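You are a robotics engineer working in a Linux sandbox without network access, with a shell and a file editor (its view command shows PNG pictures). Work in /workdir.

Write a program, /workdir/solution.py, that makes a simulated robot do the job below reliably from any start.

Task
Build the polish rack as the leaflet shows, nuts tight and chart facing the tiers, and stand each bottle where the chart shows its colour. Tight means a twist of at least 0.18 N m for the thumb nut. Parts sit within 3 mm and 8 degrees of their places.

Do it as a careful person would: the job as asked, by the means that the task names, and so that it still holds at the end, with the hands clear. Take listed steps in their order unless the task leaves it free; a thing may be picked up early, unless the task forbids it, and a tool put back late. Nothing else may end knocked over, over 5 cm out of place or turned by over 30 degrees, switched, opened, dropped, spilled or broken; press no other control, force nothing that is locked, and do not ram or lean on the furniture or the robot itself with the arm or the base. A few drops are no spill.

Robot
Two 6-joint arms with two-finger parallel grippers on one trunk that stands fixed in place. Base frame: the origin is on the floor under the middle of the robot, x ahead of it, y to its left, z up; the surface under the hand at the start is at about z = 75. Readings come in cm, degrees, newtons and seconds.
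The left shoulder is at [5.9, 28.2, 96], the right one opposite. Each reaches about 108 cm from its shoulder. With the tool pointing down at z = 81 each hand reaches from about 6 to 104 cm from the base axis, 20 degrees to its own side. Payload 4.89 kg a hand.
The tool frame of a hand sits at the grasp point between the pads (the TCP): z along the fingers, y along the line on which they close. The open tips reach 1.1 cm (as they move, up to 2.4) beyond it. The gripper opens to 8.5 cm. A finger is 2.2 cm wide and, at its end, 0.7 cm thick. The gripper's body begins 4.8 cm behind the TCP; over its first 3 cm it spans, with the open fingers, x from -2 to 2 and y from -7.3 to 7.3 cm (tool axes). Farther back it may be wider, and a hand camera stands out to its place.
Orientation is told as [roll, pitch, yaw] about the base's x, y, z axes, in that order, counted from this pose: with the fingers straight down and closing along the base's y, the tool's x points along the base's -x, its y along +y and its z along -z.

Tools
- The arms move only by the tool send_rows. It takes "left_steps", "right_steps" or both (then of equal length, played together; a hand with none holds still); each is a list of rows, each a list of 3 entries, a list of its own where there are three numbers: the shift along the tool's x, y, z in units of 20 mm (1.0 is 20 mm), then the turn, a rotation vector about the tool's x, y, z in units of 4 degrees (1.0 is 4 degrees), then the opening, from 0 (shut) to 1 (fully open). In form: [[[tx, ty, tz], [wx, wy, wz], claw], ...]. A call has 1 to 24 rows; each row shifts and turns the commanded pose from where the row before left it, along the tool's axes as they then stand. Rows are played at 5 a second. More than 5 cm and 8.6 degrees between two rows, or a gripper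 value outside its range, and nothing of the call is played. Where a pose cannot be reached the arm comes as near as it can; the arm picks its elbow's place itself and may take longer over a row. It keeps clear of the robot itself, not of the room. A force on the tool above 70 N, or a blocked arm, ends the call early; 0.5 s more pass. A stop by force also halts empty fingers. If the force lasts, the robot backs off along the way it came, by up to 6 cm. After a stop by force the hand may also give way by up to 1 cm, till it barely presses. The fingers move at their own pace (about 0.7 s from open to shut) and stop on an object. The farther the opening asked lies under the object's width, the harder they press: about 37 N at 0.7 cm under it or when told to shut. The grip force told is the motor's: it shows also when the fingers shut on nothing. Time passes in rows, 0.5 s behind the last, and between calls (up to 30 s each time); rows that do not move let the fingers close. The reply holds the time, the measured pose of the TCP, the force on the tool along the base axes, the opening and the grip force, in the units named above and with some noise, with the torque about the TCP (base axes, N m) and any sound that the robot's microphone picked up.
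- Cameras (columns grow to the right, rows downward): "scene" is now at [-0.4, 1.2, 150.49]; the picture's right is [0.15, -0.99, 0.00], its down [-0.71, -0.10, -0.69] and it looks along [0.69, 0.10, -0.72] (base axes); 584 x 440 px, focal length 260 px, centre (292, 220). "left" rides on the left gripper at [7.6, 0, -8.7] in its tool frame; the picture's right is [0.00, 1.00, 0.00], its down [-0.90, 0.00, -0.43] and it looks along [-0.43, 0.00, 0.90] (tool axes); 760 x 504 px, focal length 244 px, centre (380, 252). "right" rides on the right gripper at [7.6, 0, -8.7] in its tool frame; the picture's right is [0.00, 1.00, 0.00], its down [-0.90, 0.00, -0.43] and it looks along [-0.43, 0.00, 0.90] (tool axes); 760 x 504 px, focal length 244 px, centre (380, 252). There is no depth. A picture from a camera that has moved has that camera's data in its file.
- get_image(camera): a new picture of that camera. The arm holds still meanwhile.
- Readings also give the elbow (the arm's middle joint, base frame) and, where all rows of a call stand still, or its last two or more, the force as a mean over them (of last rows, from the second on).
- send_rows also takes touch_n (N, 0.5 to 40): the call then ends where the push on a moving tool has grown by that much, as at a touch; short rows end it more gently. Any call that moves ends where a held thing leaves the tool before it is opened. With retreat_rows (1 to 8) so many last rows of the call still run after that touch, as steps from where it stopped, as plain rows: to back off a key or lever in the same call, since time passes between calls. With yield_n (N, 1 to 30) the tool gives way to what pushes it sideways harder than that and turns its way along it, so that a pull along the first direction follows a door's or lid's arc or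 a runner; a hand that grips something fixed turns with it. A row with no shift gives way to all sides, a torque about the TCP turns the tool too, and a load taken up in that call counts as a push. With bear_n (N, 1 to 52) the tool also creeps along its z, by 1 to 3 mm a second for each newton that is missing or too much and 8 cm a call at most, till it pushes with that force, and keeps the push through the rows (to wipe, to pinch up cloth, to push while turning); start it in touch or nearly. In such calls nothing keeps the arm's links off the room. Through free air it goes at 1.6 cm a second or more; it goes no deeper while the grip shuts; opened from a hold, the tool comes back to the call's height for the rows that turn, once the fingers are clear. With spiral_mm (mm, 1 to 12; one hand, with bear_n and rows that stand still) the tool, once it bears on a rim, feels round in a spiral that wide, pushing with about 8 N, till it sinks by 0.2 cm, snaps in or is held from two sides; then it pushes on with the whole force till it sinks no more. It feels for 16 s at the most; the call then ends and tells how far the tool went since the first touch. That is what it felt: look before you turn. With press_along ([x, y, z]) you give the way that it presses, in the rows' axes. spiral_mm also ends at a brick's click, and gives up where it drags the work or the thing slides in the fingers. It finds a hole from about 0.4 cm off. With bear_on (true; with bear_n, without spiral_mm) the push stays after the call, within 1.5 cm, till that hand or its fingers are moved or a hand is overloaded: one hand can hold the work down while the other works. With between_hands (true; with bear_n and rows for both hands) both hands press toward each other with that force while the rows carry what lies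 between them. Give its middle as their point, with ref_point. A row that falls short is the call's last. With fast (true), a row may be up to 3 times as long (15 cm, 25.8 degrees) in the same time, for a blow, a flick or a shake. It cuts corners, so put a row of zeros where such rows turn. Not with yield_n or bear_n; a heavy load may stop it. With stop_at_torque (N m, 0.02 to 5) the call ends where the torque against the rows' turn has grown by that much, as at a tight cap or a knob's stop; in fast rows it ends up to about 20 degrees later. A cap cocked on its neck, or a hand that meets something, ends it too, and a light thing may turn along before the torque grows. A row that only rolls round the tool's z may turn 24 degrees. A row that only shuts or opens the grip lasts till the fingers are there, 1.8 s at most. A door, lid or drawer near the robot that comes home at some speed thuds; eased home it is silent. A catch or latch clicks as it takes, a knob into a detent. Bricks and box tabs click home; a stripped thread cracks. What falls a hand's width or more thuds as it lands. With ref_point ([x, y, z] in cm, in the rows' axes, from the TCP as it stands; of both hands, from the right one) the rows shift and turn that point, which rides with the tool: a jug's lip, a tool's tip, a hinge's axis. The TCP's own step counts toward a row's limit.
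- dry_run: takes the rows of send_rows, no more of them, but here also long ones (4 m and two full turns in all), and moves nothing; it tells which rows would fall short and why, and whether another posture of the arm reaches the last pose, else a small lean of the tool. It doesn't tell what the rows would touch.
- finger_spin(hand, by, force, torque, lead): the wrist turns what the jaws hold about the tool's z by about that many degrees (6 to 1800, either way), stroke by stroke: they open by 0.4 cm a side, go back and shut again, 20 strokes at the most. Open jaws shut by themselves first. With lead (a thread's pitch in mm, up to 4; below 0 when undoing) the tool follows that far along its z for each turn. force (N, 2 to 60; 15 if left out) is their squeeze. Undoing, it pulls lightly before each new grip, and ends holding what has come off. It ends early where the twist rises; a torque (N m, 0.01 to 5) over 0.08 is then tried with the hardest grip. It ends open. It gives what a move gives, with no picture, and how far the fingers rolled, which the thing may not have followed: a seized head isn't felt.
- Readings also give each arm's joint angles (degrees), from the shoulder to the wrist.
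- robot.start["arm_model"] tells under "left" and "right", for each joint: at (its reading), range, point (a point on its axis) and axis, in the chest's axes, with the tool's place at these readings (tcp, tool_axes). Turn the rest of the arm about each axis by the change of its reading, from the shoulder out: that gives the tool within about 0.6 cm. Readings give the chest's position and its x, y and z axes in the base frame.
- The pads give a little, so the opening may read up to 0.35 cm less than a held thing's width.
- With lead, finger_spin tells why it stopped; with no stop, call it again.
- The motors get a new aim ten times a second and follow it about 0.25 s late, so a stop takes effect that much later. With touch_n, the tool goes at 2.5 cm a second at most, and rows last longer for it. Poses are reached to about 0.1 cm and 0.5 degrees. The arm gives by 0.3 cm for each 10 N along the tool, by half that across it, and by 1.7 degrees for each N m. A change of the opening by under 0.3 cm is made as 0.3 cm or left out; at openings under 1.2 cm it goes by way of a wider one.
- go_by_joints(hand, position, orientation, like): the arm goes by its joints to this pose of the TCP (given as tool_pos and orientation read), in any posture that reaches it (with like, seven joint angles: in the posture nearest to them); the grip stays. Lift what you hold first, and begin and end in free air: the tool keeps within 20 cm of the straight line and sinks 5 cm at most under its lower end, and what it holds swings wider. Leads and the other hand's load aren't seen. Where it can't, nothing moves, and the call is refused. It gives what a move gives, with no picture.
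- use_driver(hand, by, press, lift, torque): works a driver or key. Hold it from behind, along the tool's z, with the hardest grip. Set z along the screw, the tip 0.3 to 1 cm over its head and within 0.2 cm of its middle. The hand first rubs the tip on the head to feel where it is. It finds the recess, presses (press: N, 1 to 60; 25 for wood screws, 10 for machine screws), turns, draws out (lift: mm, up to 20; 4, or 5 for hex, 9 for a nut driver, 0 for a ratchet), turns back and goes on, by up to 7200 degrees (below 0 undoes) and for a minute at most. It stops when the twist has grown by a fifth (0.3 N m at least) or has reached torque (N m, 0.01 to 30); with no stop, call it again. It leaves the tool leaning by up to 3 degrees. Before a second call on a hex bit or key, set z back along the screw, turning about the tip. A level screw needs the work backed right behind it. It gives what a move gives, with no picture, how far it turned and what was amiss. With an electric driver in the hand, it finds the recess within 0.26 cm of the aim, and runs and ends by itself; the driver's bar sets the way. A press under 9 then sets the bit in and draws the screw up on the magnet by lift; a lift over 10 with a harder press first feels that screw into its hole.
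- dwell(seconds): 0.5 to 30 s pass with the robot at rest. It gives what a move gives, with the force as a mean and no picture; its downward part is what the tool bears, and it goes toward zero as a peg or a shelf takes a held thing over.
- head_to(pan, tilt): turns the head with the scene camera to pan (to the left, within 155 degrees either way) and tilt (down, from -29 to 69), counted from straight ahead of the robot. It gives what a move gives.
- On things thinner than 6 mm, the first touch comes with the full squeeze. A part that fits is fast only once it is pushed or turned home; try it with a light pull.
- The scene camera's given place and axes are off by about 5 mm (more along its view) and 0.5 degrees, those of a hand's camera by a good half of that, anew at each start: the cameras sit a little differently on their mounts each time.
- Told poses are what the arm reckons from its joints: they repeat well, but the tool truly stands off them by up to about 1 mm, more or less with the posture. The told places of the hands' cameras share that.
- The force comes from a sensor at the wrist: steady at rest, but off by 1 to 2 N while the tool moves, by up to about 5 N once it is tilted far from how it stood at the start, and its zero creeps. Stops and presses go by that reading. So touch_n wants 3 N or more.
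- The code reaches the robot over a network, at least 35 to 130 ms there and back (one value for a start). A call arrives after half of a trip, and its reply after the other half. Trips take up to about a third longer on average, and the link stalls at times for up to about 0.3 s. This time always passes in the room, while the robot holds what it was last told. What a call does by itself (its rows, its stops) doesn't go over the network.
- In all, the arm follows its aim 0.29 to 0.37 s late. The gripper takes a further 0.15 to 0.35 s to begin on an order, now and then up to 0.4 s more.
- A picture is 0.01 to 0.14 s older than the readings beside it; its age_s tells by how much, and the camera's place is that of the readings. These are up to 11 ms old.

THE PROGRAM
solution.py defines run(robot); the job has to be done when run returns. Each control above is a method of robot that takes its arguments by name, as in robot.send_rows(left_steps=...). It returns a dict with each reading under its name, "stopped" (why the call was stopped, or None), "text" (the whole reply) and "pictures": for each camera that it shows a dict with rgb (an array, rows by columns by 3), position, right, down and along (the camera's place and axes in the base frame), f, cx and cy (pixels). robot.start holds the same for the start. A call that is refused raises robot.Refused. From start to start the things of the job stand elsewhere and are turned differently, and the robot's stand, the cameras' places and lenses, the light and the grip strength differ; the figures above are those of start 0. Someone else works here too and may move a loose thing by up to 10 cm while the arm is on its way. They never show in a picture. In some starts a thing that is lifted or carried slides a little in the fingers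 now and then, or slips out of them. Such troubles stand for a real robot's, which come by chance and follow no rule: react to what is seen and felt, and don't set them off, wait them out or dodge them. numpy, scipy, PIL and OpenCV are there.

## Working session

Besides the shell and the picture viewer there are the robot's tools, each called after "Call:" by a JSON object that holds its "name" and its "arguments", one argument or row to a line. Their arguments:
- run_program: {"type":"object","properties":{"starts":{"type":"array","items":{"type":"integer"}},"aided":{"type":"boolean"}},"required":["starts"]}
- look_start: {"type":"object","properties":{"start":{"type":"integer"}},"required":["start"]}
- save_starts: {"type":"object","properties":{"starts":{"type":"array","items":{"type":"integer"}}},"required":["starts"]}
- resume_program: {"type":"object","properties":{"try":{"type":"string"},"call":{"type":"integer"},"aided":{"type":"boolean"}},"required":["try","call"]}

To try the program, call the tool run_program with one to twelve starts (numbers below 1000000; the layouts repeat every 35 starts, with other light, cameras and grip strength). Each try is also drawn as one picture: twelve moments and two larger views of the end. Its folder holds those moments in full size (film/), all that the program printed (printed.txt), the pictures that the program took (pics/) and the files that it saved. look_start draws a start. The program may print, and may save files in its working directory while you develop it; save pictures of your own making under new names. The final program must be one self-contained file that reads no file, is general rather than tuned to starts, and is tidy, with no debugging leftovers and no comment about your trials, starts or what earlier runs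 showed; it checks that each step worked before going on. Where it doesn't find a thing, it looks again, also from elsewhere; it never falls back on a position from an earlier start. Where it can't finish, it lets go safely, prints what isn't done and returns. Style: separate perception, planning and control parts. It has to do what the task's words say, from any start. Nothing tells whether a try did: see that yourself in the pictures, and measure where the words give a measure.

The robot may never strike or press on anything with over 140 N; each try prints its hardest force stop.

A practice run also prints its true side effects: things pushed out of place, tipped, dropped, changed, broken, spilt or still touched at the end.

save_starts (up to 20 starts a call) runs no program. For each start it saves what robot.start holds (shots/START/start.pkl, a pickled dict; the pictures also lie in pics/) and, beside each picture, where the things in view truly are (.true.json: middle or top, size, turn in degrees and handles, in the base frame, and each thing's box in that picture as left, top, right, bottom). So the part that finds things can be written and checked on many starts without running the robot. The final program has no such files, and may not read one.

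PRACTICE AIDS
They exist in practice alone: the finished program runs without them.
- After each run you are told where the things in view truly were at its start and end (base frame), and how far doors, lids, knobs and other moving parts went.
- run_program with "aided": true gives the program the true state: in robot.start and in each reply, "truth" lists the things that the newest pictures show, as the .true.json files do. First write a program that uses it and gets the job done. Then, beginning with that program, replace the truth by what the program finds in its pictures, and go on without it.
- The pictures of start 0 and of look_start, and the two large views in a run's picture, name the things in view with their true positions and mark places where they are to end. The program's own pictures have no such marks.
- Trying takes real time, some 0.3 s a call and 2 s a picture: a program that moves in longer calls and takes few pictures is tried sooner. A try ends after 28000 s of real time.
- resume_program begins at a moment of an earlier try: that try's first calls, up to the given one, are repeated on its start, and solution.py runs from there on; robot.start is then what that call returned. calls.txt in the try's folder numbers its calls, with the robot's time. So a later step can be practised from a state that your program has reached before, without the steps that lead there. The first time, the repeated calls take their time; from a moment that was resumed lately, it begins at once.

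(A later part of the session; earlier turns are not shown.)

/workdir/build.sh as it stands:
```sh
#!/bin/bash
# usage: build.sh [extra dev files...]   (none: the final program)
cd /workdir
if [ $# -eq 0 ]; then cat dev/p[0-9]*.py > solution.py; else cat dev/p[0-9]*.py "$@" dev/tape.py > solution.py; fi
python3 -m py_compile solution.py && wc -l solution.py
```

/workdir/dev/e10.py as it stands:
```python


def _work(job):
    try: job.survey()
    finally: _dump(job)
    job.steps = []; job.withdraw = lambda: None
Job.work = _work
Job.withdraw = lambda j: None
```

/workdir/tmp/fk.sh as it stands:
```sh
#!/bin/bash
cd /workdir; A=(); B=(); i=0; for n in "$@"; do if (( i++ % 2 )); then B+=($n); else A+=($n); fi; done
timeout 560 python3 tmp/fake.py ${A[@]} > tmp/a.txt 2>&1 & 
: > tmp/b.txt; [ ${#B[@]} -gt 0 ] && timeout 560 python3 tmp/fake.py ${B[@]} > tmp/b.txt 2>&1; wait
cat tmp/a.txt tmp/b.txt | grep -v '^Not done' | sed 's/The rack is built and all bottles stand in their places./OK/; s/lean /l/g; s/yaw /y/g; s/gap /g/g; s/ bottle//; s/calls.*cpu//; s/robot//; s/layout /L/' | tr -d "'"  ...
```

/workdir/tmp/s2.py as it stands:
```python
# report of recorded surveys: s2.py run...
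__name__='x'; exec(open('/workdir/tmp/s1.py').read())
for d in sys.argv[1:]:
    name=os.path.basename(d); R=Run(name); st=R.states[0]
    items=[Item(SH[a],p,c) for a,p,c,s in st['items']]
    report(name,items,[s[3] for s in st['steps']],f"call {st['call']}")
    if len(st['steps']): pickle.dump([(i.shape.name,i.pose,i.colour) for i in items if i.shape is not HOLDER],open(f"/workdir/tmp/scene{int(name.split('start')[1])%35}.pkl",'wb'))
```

Call:
{"name": "run_program", "arguments": {
  "starts": [50,9,12,13,16,18,19,20,21,23,24,25],
  "aided": true
}}

```text
start 50: the program ran to its end; ended at 50 s after 31 calls; force stops 0; side effects: none; picture: runs/018_start50/film.png
truly, at the start (base frame, cm): slotted rack base middle [54.5, 15.0, 75.8], turned -90.0 degrees; stepped side middle [49.2, 57.7, 84.4], turned -90.0 degrees; stepped side middle [49.2, 53.2, 84.4], turned -90.0 degrees; bottle tier middle [49.3, 47.3, 76.9], turned -1.0 degrees; bottle tier middle [49.3, 40.0, 76.9], turned 0.0 degrees; bottle tier middle [49.4, 32.7, 76.9], turned 1.0 degrees; gel polish bottle middle [51.5, -13.9, 79.5], turned -110.0 degrees; gel polish bottle middle [43.6, -2.1, 79.5], turned 45.0 degrees; gel polish bottle middle [58.1, -7.7, 79.5], turned -86.0 degrees; gel polish bottle middle [43.2, -15.3, 79.5], turned -130.0 degrees; gel polish bottle middle [56.8, -2.6, 79.5], turned 12.0 degrees; gel polish bottle middle [51.5, -7.7, 79.5], turned -98.0 degrees; gel polish bottle middle [43.3, -8.7, 79.5], turned 175.0 degrees; gel polish bottle middle [58.1, -13.9, 79.5], turned -74.0 degrees; gel polish bottle middle [51.5, -1.5, 79.5], turned -110.0 degrees; colour chart middle [51.5, -25.7, 81.1], turned 180.0 degrees
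truly, at the end (base frame, cm): slotted rack base middle [54.5, 15.0, 75.8], turned -90.0 degrees; stepped side middle [49.2, 57.7, 84.4], turned -90.0 degrees; stepped side middle [49.2, 53.2, 84.4], turned -90.0 degrees; bottle tier middle [49.3, 47.3, 76.9], turned -1.0 degrees; bottle tier middle [49.3, 40.0, 76.9], turned 0.0 degrees; bottle tier middle [49.4, 32.7, 76.9], turned 1.0 degrees; gel polish bottle middle [51.5, -13.9, 79.5], turned -110.0 degrees; gel polish bottle middle [43.6, -2.1, 79.5], turned 45.0 degrees; gel polish bottle middle [58.1, -7.7, 79.5], turned -86.0 degrees; gel polish bottle middle [43.2, -15.3, 79.5], turned -130.0 degrees; gel polish bottle middle [56.8, -2.6, 79.5], turned 12.0 degrees; gel polish bottle middle [51.5, -7.7, 79.5], turned -98.0 degrees; gel polish bottle middle [43.3, -8.7, 79.5], turned 175.0 degrees; gel polish bottle middle [58.1, -13.9, 79.5], turned -74.0 degrees; gel polish bottle middle [51.5, -1.5, 79.5], turned -110.0 degrees; colour chart middle [51.5, -25.7, 81.1], turned 180.0 degrees
Not done: the whole job

start 9: the program ran to its end; ended at 50 s after 32 calls; force stops 0; side effects: none; picture: runs/018_start9/film.png
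truly, at the start (base frame, cm): slotted rack base middle [52.2, -0.4, 75.8], turned -93.0 degrees; stepped side middle [57.5, 42.8, 84.4], turned -94.0 degrees; stepped side middle [57.3, 38.3, 84.4], turned -94.0 degrees; bottle tier middle [56.9, 32.4, 76.9], turned -5.0 degrees; bottle tier middle [56.4, 25.1, 76.9], turned -4.0 degrees; bottle tier middle [56.0, 17.8, 76.9], turned -3.0 degrees; gel polish bottle middle [50.5, -24.6, 79.5], turned 77.0 degrees; gel polish bottle middle [51.0, -15.4, 79.5], turned -159.0 degrees; gel polish bottle middle [66.0, -23.5, 79.5], turned -31.0 degrees; gel polish bottle middle [51.3, -29.4, 79.5], turned 155.0 degrees; gel polish bottle middle [63.1, -16.5, 79.5], turned -110.0 degrees; gel polish bottle middle [60.5, -23.2, 79.5], turned 82.0 degrees; gel polish bottle middle [38.9, -22.0, 76.3], turned 87.0 degrees; gel polish bottle middle [65.2, -32.6, 79.5], turned -14.0 degrees; gel polish bottle middle [58.3, -15.3, 79.5], turned 89.0 degrees; colour chart middle [56.5, -40.7, 81.1], turned 180.0 degrees
truly, at the end (base frame, cm): slotted rack base middle [52.2, -0.4, 75.8], turned -93.0 degrees; stepped side middle [57.5, 42.8, 84.4], turned -94.0 degrees; stepped side middle [57.3, 38.3, 84.4], turned -94.0 degrees; bottle tier middle [56.9, 32.4, 76.9], turned -5.0 degrees; bottle tier middle [56.4, 25.1, 76.9], turned -4.0 degrees; bottle tier middle [56.0, 17.8, 76.9], turned -3.0 degrees; gel polish bottle middle [50.5, -24.6, 79.5], turned 77.0 degrees; gel polish bottle middle [51.0, -15.4, 79.5], turned -159.0 degrees; gel polish bottle middle [66.0, -23.5, 79.5], turned -31.0 degrees; gel polish bottle middle [51.3, -29.4, 79.5], turned 155.0 degrees; gel polish bottle middle [63.1, -16.5, 79.5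], turned -110.0 degrees; gel polish bottle middle [60.5, -23.2, 79.5], turned 82.0 degrees; gel polish bottle middle [38.9, -22.0, 76.3], turned 87.0 degrees; gel polish bottle middle [65.2, -32.6, 79.5], turned -14.0 degrees; gel polish bottle middle [58.3, -15.3, 79.5], turned 89.0 degrees; colour chart middle [56.5, -40.7, 81.1], turned 180.0 degrees
Not done: the whole job

start 12: the program ran to its end; ended at 86 s after 37 calls; force stops 0; side effects: none; picture: runs/018_start12/film.png
truly, at the start (base frame, cm): slotted rack base middle [69.5, 10.0, 75.8], turned -90.0 degrees; stepped side middle [71.8, 51.8, 84.4], turned -97.0 degrees; stepped side middle [71.3, 47.3, 84.4], turned -97.0 degrees; bottle tier middle [70.5, 41.5, 76.9], turned -8.0 degrees; bottle tier middle [69.6, 34.2, 76.9], turned -7.0 degrees; bottle tier middle [65.0, 26.5, 76.9], turned -7.0 degrees; gel polish bottle middle [68.3, -18.8, 79.5], turned -95.0 degrees; gel polish bottle middle [54.8, 1.3, 76.3], turned -177.0 degrees; gel polish bottle middle [76.9, -12.1, 79.5], turned 47.0 degrees; gel polish bottle middle [57.7, -17.5, 79.5], turned 160.0 degrees; gel polish bottle middle [75.0, -5.1, 79.5], turned 62.0 degrees; gel polish bottle middle [65.7, -11.5, 79.5], turned 131.0 degrees; gel polish bottle middle [49.3, -13.9, 76.3], turned -96.0 degrees; gel polish bottle middle [74.4, -19.1, 79.5], turned 108.0 degrees; gel polish bottle middle [66.5, -6.5, 79.5], turned -110.0 degrees; colour chart middle [66.5, -30.7, 81.1], turned 180.0 degrees
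truly, at the end (base frame, cm): slotted rack base middle [69.5, 10.0, 75.8], turned -90.0 degrees; stepped side middle [71.8, 51.8, 84.4], turned -97.0 degrees; stepped side middle [71.3, 47.3, 84.4], turned -97.0 degrees; bottle tier middle [70.5, 41.5, 76.9], turned -8.0 degrees; bottle tier middle [69.6, 34.2, 76.9], turned -7.0 degrees; bottle tier middle [65.0, 26.5, 76.9], turned -7.0 degrees; gel polish bottle middle [68.3, -18.8, 79.5], turned -95.0 degrees; gel polish bottle middle [54.8, 1.3, 76.3], turned -177.0 degrees; gel polish bottle middle [76.9, -12.1, 79.5], turned 47.0 degrees; gel polish bottle middle [57.7, -17.5, 79.5], turned 160.0 degrees; gel polish bottle middle [75.0, -5.1, 79.5], turned 62.0 degrees; gel polish bottle middle [65.7, -11.5, 79.5], turned 131.0 degrees; gel polish bottle middle [49.3, -13.9, 76.3], turned -96.0 degrees; gel polish bottle middle [74.4, -19.1, 79.5], turned 108.0 degrees; gel polish bottle middle [66.5, -6.5, 79.5], turned -110.0 degrees; colour chart middle [66.5, -30.7, 81.1], turned 180.0 degrees
Not done: the whole job

start 13: the program ran to its end; ended at 48 s after 31 calls; force stops 0; side effects: none; picture: runs/018_start13/film.png
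truly, at the start (base frame, cm): slotted rack base middle [54.5, 5.0, 75.8], turned -90.0 degrees; stepped side middle [52.9, 47.1, 84.4], turned -95.0 degrees; stepped side middle [52.5, 42.6, 84.4], turned -95.0 degrees; bottle tier middle [55.3, 36.6, 76.9], turned -177.0 degrees; bottle tier middle [51.4, 29.5, 76.9], turned -5.0 degrees; bottle tier middle [50.8, 22.2, 76.9], turned -4.0 degrees; gel polish bottle middle [59.9, -29.9, 79.5], turned -77.0 degrees; gel polish bottle middle [35.1, -29.2, 76.4], turned 90.0 degrees; gel polish bottle middle [45.3, -12.3, 79.5], turned -29.0 degrees; gel polish bottle middle [44.9, -23.9, 79.5], turned -74.0 degrees; gel polish bottle middle [60.4, -9.7, 79.5], turned -144.0 degrees; gel polish bottle middle [58.9, -18.7, 79.5], turned -100.0 degrees; gel polish bottle middle [43.7, -17.2, 79.5], turned 114.0 degrees; gel polish bottle middle [59.5, -24.5, 79.5], turned -109.0 degrees; gel polish bottle middle [51.5, -11.5, 79.5], turned -110.0 degrees; colour chart middle [51.5, -35.7, 81.1], turned 180.0 degrees
truly, at the end (base frame, cm): slotted rack base middle [54.5, 5.0, 75.8], turned -90.0 degrees; stepped side middle [52.9, 47.1, 84.4], turned -95.0 degrees; stepped side middle [52.5, 42.6, 84.4], turned -95.0 degrees; bottle tier middle [55.3, 36.6, 76.9], turned -177.0 degrees; bottle tier middle [51.4, 29.5, 76.9], turned -5.0 degrees; bottle tier middle [50.8, 22.2, 76.9], turned -4.0 degrees; gel polish bottle middle [59.9, -29.9, 79.5], turned -77.0 degrees; gel polish bottle middle [35.1, -29.2, 76.4], turned 90.0 degrees; gel polish bottle middle [45.3, -12.3, 79.5], turned -29.0 degrees; gel polish bottle middle [44.9, -23.9, 79.5], turned -74.0 degrees; gel polish bottle middle [60.4, -9.7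, 79.5], turned -144.0 degrees; gel polish bottle middle [58.9, -18.7, 79.5], turned -100.0 degrees; gel polish bottle middle [43.7, -17.2, 79.5], turned 114.0 degrees; gel polish bottle middle [59.5, -24.5, 79.5], turned -109.0 degrees; gel polish bottle middle [51.5, -11.5, 79.5], turned -110.0 degrees; colour chart middle [51.5, -35.7, 81.1], turned 180.0 degrees
Not done: the whole job

start 16: the program ran to its end; ended at 47 s after 31 calls; force stops 0; side effects: none; picture: runs/018_start16/film.png
truly, at the start (base frame, cm): slotted rack base middle [69.5, 10.0, 75.8], turned -90.0 degrees; stepped side middle [71.8, 51.8, 84.4], turned -86.0 degrees; stepped side middle [72.1, 47.3, 84.4], turned -86.0 degrees; bottle tier middle [72.5, 41.5, 76.9], turned 3.0 degrees; bottle tier middle [72.9, 34.2, 76.9], turned 4.0 degrees; bottle tier middle [73.3, 26.9, 76.9], turned 5.0 degrees; gel polish bottle middle [58.3, -18.7, 79.5], turned 108.0 degrees; gel polish bottle middle [56.8, -4.5, 79.5], turned 75.0 degrees; gel polish bottle middle [73.1, -12.7, 79.5], turned -86.0 degrees; gel polish bottle middle [57.9, -24.8, 79.5], turned 71.0 degrees; gel polish bottle middle [72.0, -7.6, 79.5], turned 55.0 degrees; gel polish bottle middle [66.5, -12.7, 79.5], turned -98.0 degrees; gel polish bottle middle [59.9, -12.7, 79.5], turned -86.0 degrees; gel polish bottle middle [74.1, -18.3, 79.5], turned -86.0 degrees; gel polish bottle middle [64.8, -6.5, 79.5], turned 91.0 degrees; colour chart middle [66.5, -30.7, 81.1], turned 180.0 degrees
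truly, at the end (base frame, cm): slotted rack base middle [69.5, 10.0, 75.8], turned -90.0 degrees; stepped side middle [71.8, 51.8, 84.4], turned -86.0 degrees; stepped side middle [72.1, 47.3, 84.4], turned -86.0 degrees; bottle tier middle [72.5, 41.5, 76.9], turned 3.0 degrees; bottle tier middle [72.9, 34.2, 76.9], turned 4.0 degrees; bottle tier middle [73.3, 26.9, 76.9], turned 5.0 degrees; gel polish bottle middle [58.3, -18.7, 79.5], turned 108.0 degrees; gel polish bottle middle [56.8, -4.5, 79.5], turned 75.0 degrees; gel polish bottle middle [73.1, -12.7, 79.5], turned -86.0 degrees; gel polish bottle middle [57.9, -24.8, 79.5], turned 71.0 degrees; gel polish bottle middle [72.0, -7.6, 79.5], turned 55.0 degrees; gel polish bottle middle [66.5, -12.7, 79.5], turned -98.0 degrees; gel polish bottle middle [59.9, -12.7, 79.5], turned -86.0 degrees; gel polish bottle middle [74.1, -18.3, 79.5], turned -86.0 degrees; gel polish bottle middle [64.8, -6.5, 79.5], turned 91.0 degrees; colour chart middle [66.5, -30.7, 81.1], turned 180.0 degrees
Not done: the whole job

start 18: the program ran to its end; ended at 48 s after 32 calls; force stops 0; side effects: none; picture: runs/018_start18/film.png
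truly, at the start (base frame, cm): slotted rack base middle [69.5, 5.0, 75.8], turned -90.0 degrees; stepped side middle [67.5, 46.7, 84.4], turned -86.0 degrees; stepped side middle [67.7, 42.2, 84.4], turned -86.0 degrees; bottle tier middle [68.1, 36.3, 76.9], turned 3.0 degrees; bottle tier middle [68.5, 29.0, 76.9], turned 4.0 degrees; bottle tier middle [69.0, 21.8, 76.9], turned 5.0 degrees; gel polish bottle middle [66.4, -23.4, 79.5], turned -111.0 degrees; gel polish bottle middle [54.8, -3.5, 76.4], turned -5.0 degrees; gel polish bottle middle [76.0, -16.9, 79.5], turned -44.0 degrees; gel polish bottle middle [59.8, -23.3, 79.5], turned -75.0 degrees; gel polish bottle middle [73.1, -11.0, 79.5], turned -111.0 degrees; gel polish bottle middle [66.4, -17.2, 79.5], turned -99.0 degrees; gel polish bottle middle [56.0, -30.4, 79.5], turned 142.0 degrees; gel polish bottle middle [73.0, -23.4, 79.5], turned -75.0 degrees; gel polish bottle middle [67.6, -12.6, 79.5], turned 84.0 degrees; colour chart middle [66.2, -35.2, 81.1], turned 179.0 degrees
truly, at the end (base frame, cm): slotted rack base middle [69.5, 5.0, 75.8], turned -90.0 degrees; stepped side middle [67.5, 46.7, 84.4], turned -86.0 degrees; stepped side middle [67.7, 42.2, 84.4], turned -86.0 degrees; bottle tier middle [68.1, 36.3, 76.9], turned 3.0 degrees; bottle tier middle [68.5, 29.0, 76.9], turned 4.0 degrees; bottle tier middle [69.0, 21.8, 76.9], turned 5.0 degrees; gel polish bottle middle [66.4, -23.4, 79.5], turned -111.0 degrees; gel polish bottle middle [54.8, -3.5, 76.4], turned -5.0 degrees; gel polish bottle middle [76.0, -16.9, 79.5], turned -44.0 degrees; gel polish bottle middle [59.8, -23.3, 79.5], turned -75.0 degrees; gel polish bottle middle [73.1, -11.0, 79.5], turned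 -111.0 degrees; gel polish bottle middle [66.4, -17.2, 79.5], turned -99.0 degrees; gel polish bottle middle [56.0, -30.4, 79.5], turned 142.0 degrees; gel polish bottle middle [73.0, -23.4, 79.5], turned -75.0 degrees; gel polish bottle middle [67.6, -12.6, 79.5], turned 84.0 degrees; colour chart middle [66.2, -35.2, 81.1], turned 179.0 degrees
Not done: the whole job

start 19: the program ran to its end; ended at 48 s after 30 calls; force stops 0; side effects: none; picture: runs/018_start19/film.png
truly, at the start (base frame, cm): slotted rack base middle [64.4, -5.9, 75.8], turned 10.0 degrees; stepped side middle [69.9, 37.1, 84.4], turned -96.0 degrees; stepped side middle [69.5, 32.6, 84.4], turned -96.0 degrees; bottle tier middle [68.8, 26.8, 76.9], turned -7.0 degrees; bottle tier middle [68.1, 19.5, 76.9], turned -6.0 degrees; bottle tier middle [59.3, 10.3, 76.9], turned 168.0 degrees; gel polish bottle middle [67.6, -33.5, 79.5], turned 147.0 degrees; gel polish bottle middle [57.3, -20.3, 79.5], turned -7.0 degrees; gel polish bottle middle [73.1, -27.7, 79.5], turned -86.0 degrees; gel polish bottle middle [59.1, -32.8, 79.5], turned -160.0 degrees; gel polish bottle middle [73.1, -19.6, 79.5], turned 4.0 degrees; gel polish bottle middle [66.5, -27.7, 79.5], turned -98.0 degrees; gel polish bottle middle [56.1, -27.6, 79.5], turned -141.0 degrees; gel polish bottle middle [75.1, -38.1, 79.5], turned -25.0 degrees; gel polish bottle middle [66.5, -21.5, 79.5], turned -110.0 degrees; colour chart middle [66.5, -45.7, 81.1], turned 180.0 degrees
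truly, at the end (base frame, cm): slotted rack base middle [64.4, -5.9, 75.8], turned 10.0 degrees; stepped side middle [69.9, 37.1, 84.4], turned -96.0 degrees; stepped side middle [69.5, 32.6, 84.4], turned -96.0 degrees; bottle tier middle [68.8, 26.8, 76.9], turned -7.0 degrees; bottle tier middle [68.1, 19.5, 76.9], turned -6.0 degrees; bottle tier middle [59.3, 10.3, 76.9], turned 168.0 degrees; gel polish bottle middle [67.6, -33.5, 79.5], turned 147.0 degrees; gel polish bottle middle [57.3, -20.3, 79.5], turned -7.0 degrees; gel polish bottle middle [73.1, -27.7, 79.5], turned -86.0 degrees; gel polish bottle middle [59.1, -32.8, 79.5], turned -160.0 degrees; gel polish bottle middle [73.1, -19.6, 79.5], turned 4.0 degrees; gel polish bottle middle [66.5, -27.7, 79.5], turned -98.0 degrees; gel polish bottle middle [56.1, -27.6, 79.5], turned -141.0 degrees; gel polish bottle middle [75.1, -38.1, 79.5], turned -25.0 degrees; gel polish bottle middle [66.5, -21.5, 79.5], turned -110.0 degrees; colour chart middle [66.5, -45.7, 81.1], turned 180.0 degrees
Not done: the whole job

start 20: the program ran to its end; ended at 50 s after 31 calls; force stops 0; side effects: none; picture: runs/018_start20/film.png
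truly, at the start (base frame, cm): slotted rack base middle [54.5, 15.0, 75.8], turned -90.0 degrees; stepped side middle [54.0, 56.0, 84.4], turned -90.0 degrees; stepped side middle [54.0, 51.5, 84.4], turned -90.0 degrees; bottle tier middle [54.0, 45.6, 76.9], turned -1.0 degrees; bottle tier middle [54.0, 38.3, 76.9], turned 0.0 degrees; bottle tier middle [54.0, 31.0, 76.9], turned 1.0 degrees; gel polish bottle middle [51.6, -13.3, 79.5], turned -109.0 degrees; gel polish bottle middle [45.0, -2.7, 79.5], turned -6.0 degrees; gel polish bottle middle [59.3, -5.9, 79.5], turned 30.0 degrees; gel polish bottle middle [45.0, -13.4, 79.5], turned -73.0 degrees; gel polish bottle middle [61.5, 0.3, 79.5], turned -60.0 degrees; gel polish bottle middle [51.6, -7.1, 79.5], turned -97.0 degrees; gel polish bottle middle [34.4, -6.8, 76.3], turned 112.0 degrees; gel polish bottle middle [58.2, -13.2, 79.5], turned -73.0 degrees; gel polish bottle middle [54.2, -1.5, 79.5], turned -178.0 degrees; colour chart middle [51.7, -25.1, 81.1], turned -179.0 degrees
truly, at the end (base frame, cm): slotted rack base middle [54.5, 15.0, 75.8], turned -90.0 degrees; stepped side middle [54.0, 56.0, 84.4], turned -90.0 degrees; stepped side middle [54.0, 51.5, 84.4], turned -90.0 degrees; bottle tier middle [54.0, 45.6, 76.9], turned -1.0 degrees; bottle tier middle [54.0, 38.3, 76.9], turned 0.0 degrees; bottle tier middle [54.0, 31.0, 76.9], turned 1.0 degrees; gel polish bottle middle [51.6, -13.3, 79.5], turned -109.0 degrees; gel polish bottle middle [45.0, -2.7, 79.5], turned -6.0 degrees; gel polish bottle middle [59.3, -5.9, 79.5], turned 30.0 degrees; gel polish bottle middle [45.0, -13.4, 79.5], turned -73.0 degrees; gel polish bottle middle [61.5, 0.3, 79.5], turned -60.0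 degrees; gel polish bottle middle [51.6, -7.1, 79.5], turned -97.0 degrees; gel polish bottle middle [34.4, -6.8, 76.3], turned 112.0 degrees; gel polish bottle middle [58.2, -13.2, 79.5], turned -73.0 degrees; gel polish bottle middle [54.2, -1.5, 79.5], turned -178.0 degrees; colour chart middle [51.7, -25.1, 81.1], turned -179.0 degrees
Not done: the whole job

start 21: the program ran to its end; ended at 47 s after 31 calls; force stops 0; side effects: none; picture: runs/018_start21/film.png
truly, at the start (base frame, cm): slotted rack base middle [64.5, 0.0, 75.8], turned -90.0 degrees; stepped side middle [56.6, 42.5, 84.4], turned -86.0 degrees; stepped side middle [57.0, 38.1, 84.4], turned -86.0 degrees; bottle tier middle [64.5, 31.8, 76.9], turned 5.0 degrees; bottle tier middle [58.0, 24.9, 76.9], turned 4.0 degrees; bottle tier middle [58.5, 17.6, 76.9], turned 5.0 degrees; gel polish bottle middle [61.5, -28.9, 79.5], turned -110.0 degrees; gel polish bottle middle [51.6, -15.8, 79.5], turned -104.0 degrees; gel polish bottle middle [62.8, -21.7, 79.5], turned 52.0 degrees; gel polish bottle middle [58.4, -35.1, 79.5], turned -6.0 degrees; gel polish bottle middle [75.9, -16.4, 78.2], turned -91.0 degrees; gel polish bottle middle [67.6, -16.4, 79.5], turned 84.0 degrees; gel polish bottle middle [52.4, -22.1, 79.5], turned -118.0 degrees; gel polish bottle middle [68.1, -28.9, 79.5], turned -74.0 degrees; gel polish bottle middle [56.6, -17.2, 79.5], turned 171.0 degrees; colour chart middle [61.5, -40.7, 81.1], turned 180.0 degrees
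truly, at the end (base frame, cm): slotted rack base middle [64.5, 0.0, 75.8], turned -90.0 degrees; stepped side middle [56.6, 42.5, 84.4], turned -86.0 degrees; stepped side middle [57.0, 38.1, 84.4], turned -86.0 degrees; bottle tier middle [64.5, 31.8, 76.9], turned 5.0 degrees; bottle tier middle [58.0, 24.9, 76.9], turned 4.0 degrees; bottle tier middle [58.5, 17.6, 76.9], turned 5.0 degrees; gel polish bottle middle [61.5, -28.9, 79.5], turned -110.0 degrees; gel polish bottle middle [51.6, -15.8, 79.5], turned -104.0 degrees; gel polish bottle middle [62.8, -21.7, 79.5], turned 52.0 degrees; gel polish bottle middle [58.4, -35.1, 79.5], turned -6.0 degrees; gel polish bottle middle [75.9, -16.4, 78.2], turned -91.0 degrees; gel polish bottle middle [67.6, -16.4, 79.5], turned 84.0 degrees; gel polish bottle middle [52.4, -22.1, 79.5], turned -118.0 degrees; gel polish bottle middle [68.1, -28.9, 79.5], turned -74.0 degrees; gel polish bottle middle [56.6, -17.2, 79.5], turned 171.0 degrees; colour chart middle [61.5, -40.7, 81.1], turned 180.0 degrees
Not done: the whole job

start 23: the program ran to its end; ended at 48 s after 31 calls; force stops 0; side effects: none; picture: runs/018_start23/film.png
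truly, at the start (base frame, cm): slotted rack base middle [64.5, 0.0, 75.8], turned -90.0 degrees; stepped side middle [67.2, 42.6, 84.4], turned -101.0 degrees; stepped side middle [66.3, 38.2, 84.4], turned -101.0 degrees; bottle tier middle [65.2, 32.4, 76.9], turned -12.0 degrees; bottle tier middle [63.8, 25.2, 76.9], turned -11.0 degrees; bottle tier middle [62.3, 18.1, 76.9], turned -10.0 degrees; gel polish bottle middle [70.1, -36.1, 79.5], turned 60.0 degrees; gel polish bottle middle [52.8, -15.9, 79.5], turned -30.0 degrees; gel polish bottle middle [68.1, -22.7, 79.5], turned -86.0 degrees; gel polish bottle middle [54.9, -28.9, 79.5], turned -74.0 degrees; gel polish bottle middle [70.3, -18.2, 79.5], turned -90.0 degrees; gel polish bottle middle [61.5, -22.7, 79.5], turned -98.0 degrees; gel polish bottle middle [54.9, -22.7, 79.5], turned -86.0 degrees; gel polish bottle middle [68.1, -28.9, 79.5], turned -74.0 degrees; gel polish bottle middle [63.1, -18.0, 79.5], turned -67.0 degrees; colour chart middle [61.5, -40.7, 81.1], turned 180.0 degrees
truly, at the end (base frame, cm): slotted rack base middle [64.5, 0.0, 75.8], turned -90.0 degrees; stepped side middle [67.2, 42.6, 84.4], turned -101.0 degrees; stepped side middle [66.3, 38.2, 84.4], turned -101.0 degrees; bottle tier middle [65.2, 32.4, 76.9], turned -12.0 degrees; bottle tier middle [63.8, 25.2, 76.9], turned -11.0 degrees; bottle tier middle [62.3, 18.1, 76.9], turned -10.0 degrees; gel polish bottle middle [70.1, -36.1, 79.5], turned 60.0 degrees; gel polish bottle middle [52.8, -15.9, 79.5], turned -30.0 degrees; gel polish bottle middle [68.1, -22.7, 79.5], turned -86.0 degrees; gel polish bottle middle [54.9, -28.9, 79.5], turned -74.0 degrees; gel polish bottle middle [70.3, -18.2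, 79.5], turned -90.0 degrees; gel polish bottle middle [61.5, -22.7, 79.5], turned -98.0 degrees; gel polish bottle middle [54.9, -22.7, 79.5], turned -86.0 degrees; gel polish bottle middle [68.1, -28.9, 79.5], turned -74.0 degrees; gel polish bottle middle [63.1, -18.0, 79.5], turned -67.0 degrees; colour chart middle [61.5, -40.7, 81.1], turned 180.0 degrees
Not done: the whole job

start 24: the program ran to its end; ended at 48 s after 31 calls; force stops 0; side effects: none; picture: runs/018_start24/film.png
truly, at the start (base frame, cm): slotted rack base middle [55.0, 10.0, 75.8], turned -93.0 degrees; stepped side middle [55.6, 51.8, 84.4], turned -93.0 degrees; stepped side middle [55.4, 47.3, 84.4], turned -93.0 degrees; bottle tier middle [60.4, 42.9, 76.9], turned -2.0 degrees; bottle tier middle [54.8, 34.2, 76.9], turned -3.0 degrees; bottle tier middle [54.4, 26.9, 76.9], turned -2.0 degrees; gel polish bottle middle [66.0, -25.3, 79.5], turned -88.0 degrees; gel polish bottle middle [49.9, -6.5, 79.5], turned -98.0 degrees; gel polish bottle middle [63.1, -12.7, 79.5], turned -86.0 degrees; gel polish bottle middle [49.9, -18.9, 79.5], turned -74.0 degrees; gel polish bottle middle [63.1, -6.5, 79.5], turned -110.0 degrees; gel polish bottle middle [57.9, -11.7, 79.5], turned -122.0 degrees; gel polish bottle middle [50.2, -13.7, 79.5], turned -80.0 degrees; gel polish bottle middle [65.5, -19.8, 79.5], turned -130.0 degrees; gel polish bottle middle [56.5, -6.5, 79.5], turned -110.0 degrees; colour chart middle [56.5, -30.7, 81.1], turned 180.0 degrees
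truly, at the end (base frame, cm): slotted rack base middle [55.0, 10.0, 75.8], turned -93.0 degrees; stepped side middle [55.6, 51.8, 84.4], turned -93.0 degrees; stepped side middle [55.4, 47.3, 84.4], turned -93.0 degrees; bottle tier middle [60.4, 42.9, 76.9], turned -2.0 degrees; bottle tier middle [54.8, 34.2, 76.9], turned -3.0 degrees; bottle tier middle [54.4, 26.9, 76.9], turned -2.0 degrees; gel polish bottle middle [66.0, -25.3, 79.5], turned -88.0 degrees; gel polish bottle middle [49.9, -6.5, 79.5], turned -98.0 degrees; gel polish bottle middle [63.1, -12.7, 79.5], turned -86.0 degrees; gel polish bottle middle [49.9, -18.9, 79.5], turned -74.0 degrees; gel polish bottle middle [63.1, -6.5, 79.5], turned -110.0 degrees; gel polish bottle middle [57.9, -11.7, 79.5], turned -122.0 degrees; gel polish bottle middle [50.2, -13.7, 79.5], turned -80.0 degrees; gel polish bottle middle [65.5, -19.8, 79.5], turned -130.0 degrees; gel polish bottle middle [56.5, -6.5, 79.5], turned -110.0 degrees; colour chart middle [56.5, -30.7, 81.1], turned 180.0 degrees
Not done: the whole job

start 25: the program ran to its end; ended at 49 s after 31 calls; force stops 0; side effects: none; picture: runs/018_start25/film.png
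truly, at the start (base frame, cm): slotted rack base middle [63.1, -1.8, 75.8], turned 172.0 degrees; stepped side middle [69.7, 41.2, 84.4], turned -90.0 degrees; stepped side middle [69.7, 36.7, 84.4], turned -90.0 degrees; bottle tier middle [69.7, 30.8, 76.9], turned -1.0 degrees; bottle tier middle [68.5, 24.7, 76.9], turned -2.0 degrees; bottle tier middle [69.8, 16.2, 76.9], turned 1.0 degrees; gel polish bottle middle [65.0, -30.1, 79.5], turned 52.0 degrees; gel polish bottle middle [61.1, -17.0, 79.5], turned 103.0 degrees; gel polish bottle middle [49.3, -16.0, 76.4], turned 90.0 degrees; gel polish bottle middle [57.0, -31.8, 79.5], turned -15.0 degrees; gel polish bottle middle [73.3, -15.2, 79.5], turned 124.0 degrees; gel polish bottle middle [66.5, -22.7, 79.5], turned -98.0 degrees; gel polish bottle middle [59.9, -22.7, 79.5], turned -86.0 degrees; gel polish bottle middle [73.1, -28.9, 79.5], turned -74.0 degrees; gel polish bottle middle [66.5, -16.5, 79.5], turned -110.0 degrees; colour chart middle [66.5, -40.7, 81.1], turned 180.0 degrees
truly, at the end (base frame, cm): slotted rack base middle [63.1, -1.8, 75.8], turned 172.0 degrees; stepped side middle [69.7, 41.2, 84.4], turned -90.0 degrees; stepped side middle [69.7, 36.7, 84.4], turned -90.0 degrees; bottle tier middle [69.7, 30.8, 76.9], turned -1.0 degrees; bottle tier middle [68.5, 24.7, 76.9], turned -2.0 degrees; bottle tier middle [69.8, 16.2, 76.9], turned 1.0 degrees; gel polish bottle middle [65.0, -30.1, 79.5], turned 52.0 degrees; gel polish bottle middle [61.1, -17.0, 79.5], turned 103.0 degrees; gel polish bottle middle [49.3, -16.0, 76.4], turned 90.0 degrees; gel polish bottle middle [57.0, -31.8, 79.5], turned -15.0 degrees; gel polish bottle middle [73.3, -15.2, 79.5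], turned 124.0 degrees; gel polish bottle middle [66.5, -22.7, 79.5], turned -98.0 degrees; gel polish bottle middle [59.9, -22.7, 79.5], turned -86.0 degrees; gel polish bottle middle [73.1, -28.9, 79.5], turned -74.0 degrees; gel polish bottle middle [66.5, -16.5, 79.5], turned -110.0 degrees; colour chart middle [66.5, -40.7, 81.1], turned 180.0 degrees
Not done: the whole job
```

```bash
cd /workdir; python3 tmp/s2.py runs/018_*; head -8 runs/018_start12/log.txt | cut -c1-200
```

```text
start12 L12 call 37 23 [] [2, 2, 1] [] True
start13 L13 call 31 23 [] [2, 2, 1] [] True
start16 L16 call 31 23 [] [2, 2, 1] [] True
start18 L18 call 32 23 [] [2, 2, 1] [] True
start19 L19 call 30 23 [] [2, 2, 1] [] True
start20 L20 call 31 23 [] [2, 2, 1] [] True
start21 L21 call 31 23 [] [2, 2, 1] [] True
start23 L23 call 31 23 [] [2, 2, 1] [] True
start24 L24 call 31 23 [] [2, 2, 1] [] True
start25 L25 call 31 23 [] [2, 2, 1] [] True
start50 L15 call 31 23 [] [2, 2, 1] [] True
start9 L9 call 32 23 [] [2, 2, 1] [] True
[32 46s]  find_lacking True lacking [('side', 2), ('bottle', 9), ('nut', 2)] cpu14
[32 46s]  find_lacking True lacking [] cpu28
[37 86s]  survey [[-0.17, 0.04, 0.1, 0.16, -0.02, 0.1], [0.09, 0.22, -0.15, 0.05, 0.14, -0.12]]
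    base [69.38, 9.97, 76.6] [0.0, 0.0, -0.1] s=0.98
    tier [64.89, 26.51, 75.9] [0.0, 0.0, 83.13] s=1.00
    tier [69.49, 34.19, 75.9] [0.0, -0.0, 82.8] s=1.00
    tier [70.4, 41.44, 75.9] [0.0, -0.0, 81.81] s=1.00
    chart [66.4, -30.69, 75.9] [-0.0, -0.0, -90.04] s=0.88
```

```bash
cd /workdir && tmp/fk.sh 9 12 13 15 16 18 19 20 21 23 24 25
```

```text
L9 | r:purple 90>90@62,-31 l0 | r:purple 90>0@62,-32 l25 |OK | 801s 23s
L13 | l:orange 90>90@57,-13 l15 | r:orange 90>0@57,-13 l60 |OK | 808s 23s
L16 | r:nut 0>0@65,-21 l0 |OK | 778s 20s
L19 |OK | 770s 17s
L21 | r:teal 53>0@54,-25 l45 |OK | 774s 17s
L24 |OK | 757s 15s
L12 | r:purple 90>0@62,-27 l60 | r:orange 90>0@62,-9 l60 |OK | 802s 21s
L15 |OK | 753s 17s
L18 | r:nut 0>0@58,-14 l0 | r:orange 90>0@60,-13 l60 |OK | 796s 21s
L20 | r:purple 90>90@58,-22 l0 | r:purple 90>0@57,-21 l60 |OK | 796s 23s
L23 |OK | 748s 15s
L25 | r:yellow 90>0@69,-20 l60 |OK | 784s 18s
```

```bash
cd /workdir && ./build.sh dev/elog.py && rm -rf /tmp/dev_019 && cp -r dev /tmp/dev_019
```

```text
2510 solution.py
```

Call:
{"name": "run_program", "arguments": {
  "starts": [48,55,99,69],
  "aided": true
}}

```text
start 48: the program ran to its end; ended at 982 s after 475 calls; force stops 0; side effects: none; picture: runs/019_start48/film.png
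truly, at the start (base frame, cm): slotted rack base middle [54.5, 5.0, 75.8], turned -90.0 degrees; stepped side middle [52.9, 47.1, 84.4], turned -95.0 degrees; stepped side middle [52.5, 42.6, 84.4], turned -95.0 degrees; bottle tier middle [55.3, 36.6, 76.9], turned -177.0 degrees; bottle tier middle [51.4, 29.5, 76.9], turned -5.0 degrees; bottle tier middle [50.8, 22.2, 76.9], turned -4.0 degrees; gel polish bottle middle [59.9, -29.9, 79.5], turned -77.0 degrees; gel polish bottle middle [35.1, -29.2, 76.4], turned 90.0 degrees; gel polish bottle middle [45.3, -12.3, 79.5], turned -29.0 degrees; gel polish bottle middle [44.9, -23.9, 79.5], turned -74.0 degrees; gel polish bottle middle [60.4, -9.7, 79.5], turned -144.0 degrees; gel polish bottle middle [58.9, -18.7, 79.5], turned -100.0 degrees; gel polish bottle middle [43.7, -17.2, 79.5], turned 114.0 degrees; gel polish bottle middle [59.5, -24.5, 79.5], turned -109.0 degrees; gel polish bottle middle [51.5, -11.5, 79.5], turned -110.0 degrees; colour chart middle [51.5, -35.7, 81.1], turned 180.0 degrees
truly, at the end (base frame, cm): slotted rack base middle [54.5, 4.9, 75.8], turned -90.0 degrees; stepped side middle [54.6, 13.3, 83.6], turned -91.0 degrees; stepped side middle [54.5, -3.4, 83.6], turned -91.0 degrees; bottle tier middle [57.8, 4.9, 85.6], turned 89.0 degrees; bottle tier middle [53.2, 4.9, 82.4], turned -90.0 degrees; bottle tier middle [48.6, 5.0, 79.2], turned 89.0 degrees; gel polish bottle middle [48.6, 9.6, 82.4], turned -77.0 degrees; gel polish bottle middle [48.6, 5.0, 82.4], turned -19.0 degrees; gel polish bottle middle [48.6, 0.4, 82.4], turned -29.0 degrees; gel polish bottle middle [53.2, 9.5, 85.6], turned -75.0 degrees; gel polish bottle middle [53.2, 4.8, 85.6], turned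 155.0 degrees; gel polish bottle middle [53.1, 0.3, 85.6], turned -100.0 degrees; gel polish bottle middle [57.9, 9.6, 88.8], turned 99.0 degrees; gel polish bottle middle [57.9, 4.8, 88.8], turned -109.0 degrees; gel polish bottle middle [57.8, 0.2, 88.8], turned -110.0 degrees; colour chart middle [61.4, 4.8, 94.8], turned -91.0 degrees
The rack is built and all bottles stand in their places.

start 55: the program ran to its end; ended at 1076 s after 546 calls; force stops 0; side effects: none; picture: runs/019_start55/film.png
truly, at the start (base frame, cm): slotted rack base middle [54.5, 15.0, 75.8], turned -90.0 degrees; stepped side middle [54.0, 56.0, 84.4], turned -90.0 degrees; stepped side middle [54.0, 51.5, 84.4], turned -90.0 degrees; bottle tier middle [54.0, 45.6, 76.9], turned -1.0 degrees; bottle tier middle [54.0, 38.3, 76.9], turned 0.0 degrees; bottle tier middle [54.0, 31.0, 76.9], turned 1.0 degrees; gel polish bottle middle [51.6, -13.3, 79.5], turned -109.0 degrees; gel polish bottle middle [45.0, -2.7, 79.5], turned -6.0 degrees; gel polish bottle middle [59.3, -5.9, 79.5], turned 30.0 degrees; gel polish bottle middle [45.0, -13.4, 79.5], turned -73.0 degrees; gel polish bottle middle [61.5, 0.3, 79.5], turned -60.0 degrees; gel polish bottle middle [51.6, -7.1, 79.5], turned -97.0 degrees; gel polish bottle middle [34.4, -6.8, 76.3], turned 112.0 degrees; gel polish bottle middle [58.2, -13.2, 79.5], turned -73.0 degrees; gel polish bottle middle [54.2, -1.5, 79.5], turned -178.0 degrees; colour chart middle [51.7, -25.1, 81.1], turned -179.0 degrees
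truly, at the end (base frame, cm): slotted rack base middle [54.6, 15.0, 75.8], turned -90.0 degrees; stepped side middle [54.6, 23.2, 83.6], turned -90.0 degrees; stepped side middle [54.7, 6.7, 83.6], turned -90.0 degrees; bottle tier middle [57.8, 15.0, 85.6], turned -90.0 degrees; bottle tier middle [53.3, 15.0, 82.4], turned -90.0 degrees; bottle tier middle [48.7, 15.0, 79.2], turned -90.0 degrees; gel polish bottle middle [48.6, 19.6, 82.4], turned -105.0 degrees; gel polish bottle middle [48.7, 14.9, 82.4], turned -11.0 degrees; gel polish bottle middle [48.7, 10.3, 82.4], turned 31.0 degrees; gel polish bottle middle [53.2, 19.5, 85.6], turned -73.0 degrees; gel polish bottle middle [53.3, 14.9, 85.6], turned -120.0 degrees; gel polish bottle middle [53.4, 10.4, 85.6], turned -97.0 degrees; gel polish bottle middle [57.7, 19.6, 88.8], turned -140.0 degrees; gel polish bottle middle [57.9, 15.1, 88.8], turned -73.0 degrees; gel polish bottle middle [57.8, 10.4, 88.8], turned -178.0 degrees; colour chart middle [61.5, 15.0, 94.8], turned -89.0 degrees
right side: the side has slid in the fingers
purple bottle: the purple bottle does not come to rest where it should
orange bottle: the orange bottle does not sit in the fingers as it should
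The rack is built and all bottles stand in their places.

start 99: the program ran to its end; ended at 1077 s after 521 calls; force stops 0; side effects: none; picture: runs/019_start99/film.png
truly, at the start (base frame, cm): slotted rack base middle [50.8, 5.5, 75.8], turned -176.0 degrees; stepped side middle [51.1, 47.9, 84.4], turned -91.0 degrees; stepped side middle [51.0, 43.4, 84.4], turned -91.0 degrees; bottle tier middle [50.9, 37.5, 76.9], turned -2.0 degrees; bottle tier middle [50.8, 30.2, 76.9], turned -1.0 degrees; bottle tier middle [50.6, 22.9, 76.9], turned 0.0 degrees; gel polish bottle middle [51.5, -23.9, 79.5], turned -110.0 degrees; gel polish bottle middle [35.3, -16.2, 76.3], turned -106.0 degrees; gel polish bottle middle [64.9, -17.9, 78.4], turned -1.0 degrees; gel polish bottle middle [41.8, -22.0, 79.5], turned -56.0 degrees; gel polish bottle middle [64.9, -24.1, 78.3], turned 82.0 degrees; gel polish bottle middle [51.5, -17.7, 79.5], turned -98.0 degrees; gel polish bottle middle [46.1, -12.3, 79.5], turned 96.0 degrees; gel polish bottle middle [42.9, -30.1, 79.5], turned 127.0 degrees; gel polish bottle middle [51.5, -11.5, 79.5], turned -110.0 degrees; colour chart middle [51.5, -35.7, 81.1], turned 180.0 degrees
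truly, at the end (base frame, cm): slotted rack base middle [50.7, 5.3, 75.8], turned -177.0 degrees; stepped side middle [42.5, 4.8, 83.6], turned 3.0 degrees; stepped side middle [59.0, 5.8, 83.6], turned 3.0 degrees; bottle tier middle [50.6, 8.5, 85.6], turned 3.0 degrees; bottle tier middle [50.8, 3.9, 82.4], turned 3.0 degrees; bottle tier middle [51.1, -0.8, 79.2], turned 4.0 degrees; gel polish bottle middle [46.5, -1.0, 82.4], turned 164.0 degrees; gel polish bottle middle [51.1, -0.7, 82.4], turned 27.0 degrees; gel polish bottle middle [55.6, -0.4, 82.4], turned 94.0 degrees; gel polish bottle middle [46.2, 3.5, 85.6], turned 38.0 degrees; gel polish bottle middle [50.9, 3.8, 85.6], turned 171.0 degrees; gel polish bottle middle [55.4, 4.1, 85.6], turned -5.0 degrees; gel polish bottle middle [46.0, 8.2, 88.8], turned 9.0 degrees; gel polish bottle middle [50.6, 8.5, 88.8], turned -142.0 degrees; gel polish bottle middle [55.2, 8.7, 88.8], turned 169.0 degrees; colour chart middle [50.4, 12.1, 94.8], turned 3.0 degrees
left side: the side has slipped out of the fingers
The rack is built and all bottles stand in their places.

start 69: the program ran to its end; ended at 941 s after 467 calls; force stops 0; side effects: none; picture: runs/019_start69/film.png
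truly, at the start (base frame, cm): slotted rack base middle [64.5, 10.0, 75.8], turned -90.0 degrees; stepped side middle [57.7, 52.8, 84.4], turned -91.0 degrees; stepped side middle [57.6, 48.3, 84.4], turned -91.0 degrees; bottle tier middle [65.4, 42.5, 76.9], turned -171.0 degrees; bottle tier middle [57.3, 35.1, 76.9], turned -1.0 degrees; bottle tier middle [57.2, 27.8, 76.9], turned 0.0 degrees; gel polish bottle middle [65.4, -24.3, 79.5], turned 92.0 degrees; gel polish bottle middle [66.7, -5.2, 79.5], turned 9.0 degrees; gel polish bottle middle [71.9, -12.4, 79.5], turned -55.0 degrees; gel polish bottle middle [54.9, -18.9, 79.5], turned -74.0 degrees; gel polish bottle middle [75.2, -4.1, 78.5], turned -3.0 degrees; gel polish bottle middle [55.3, -13.2, 79.5], turned 167.0 degrees; gel polish bottle middle [51.2, -6.9, 79.5], turned 2.0 degrees; gel polish bottle middle [71.3, -18.7, 79.5], turned -39.0 degrees; gel polish bottle middle [56.3, -5.8, 79.5], turned -69.0 degrees; colour chart middle [61.5, -30.7, 81.1], turned 180.0 degrees
truly, at the end (base frame, cm): slotted rack base middle [64.7, 10.0, 75.8], turned -90.0 degrees; stepped side middle [64.7, 18.3, 83.6], turned -90.0 degrees; stepped side middle [64.7, 1.7, 83.6], turned -90.0 degrees; bottle tier middle [68.0, 10.0, 85.6], turned -90.0 degrees; bottle tier middle [63.4, 10.0, 82.4], turned -90.0 degrees; bottle tier middle [58.8, 10.1, 79.2], turned 90.0 degrees; gel polish bottle middle [58.8, 14.6, 82.4], turned 92.0 degrees; gel polish bottle middle [58.8, 10.1, 82.4], turned -22.0 degrees; gel polish bottle middle [58.8, 5.4, 82.4], turned -55.0 degrees; gel polish bottle middle [63.3, 14.7, 85.6], turned -74.0 degrees; gel polish bottle middle [63.4, 10.1, 85.6], turned -3.0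 degrees; gel polish bottle middle [63.4, 5.5, 85.6], turned 167.0 degrees; gel polish bottle middle [68.1, 14.6, 88.8], turned 2.0 degrees; gel polish bottle middle [68.0, 10.1, 88.8], turned -39.0 degrees; gel polish bottle middle [68.0, 5.5, 88.8], turned -69.0 degrees; colour chart middle [71.6, 9.9, 94.8], turned -90.0 degrees
The rack is built and all bottles stand in their places.
```

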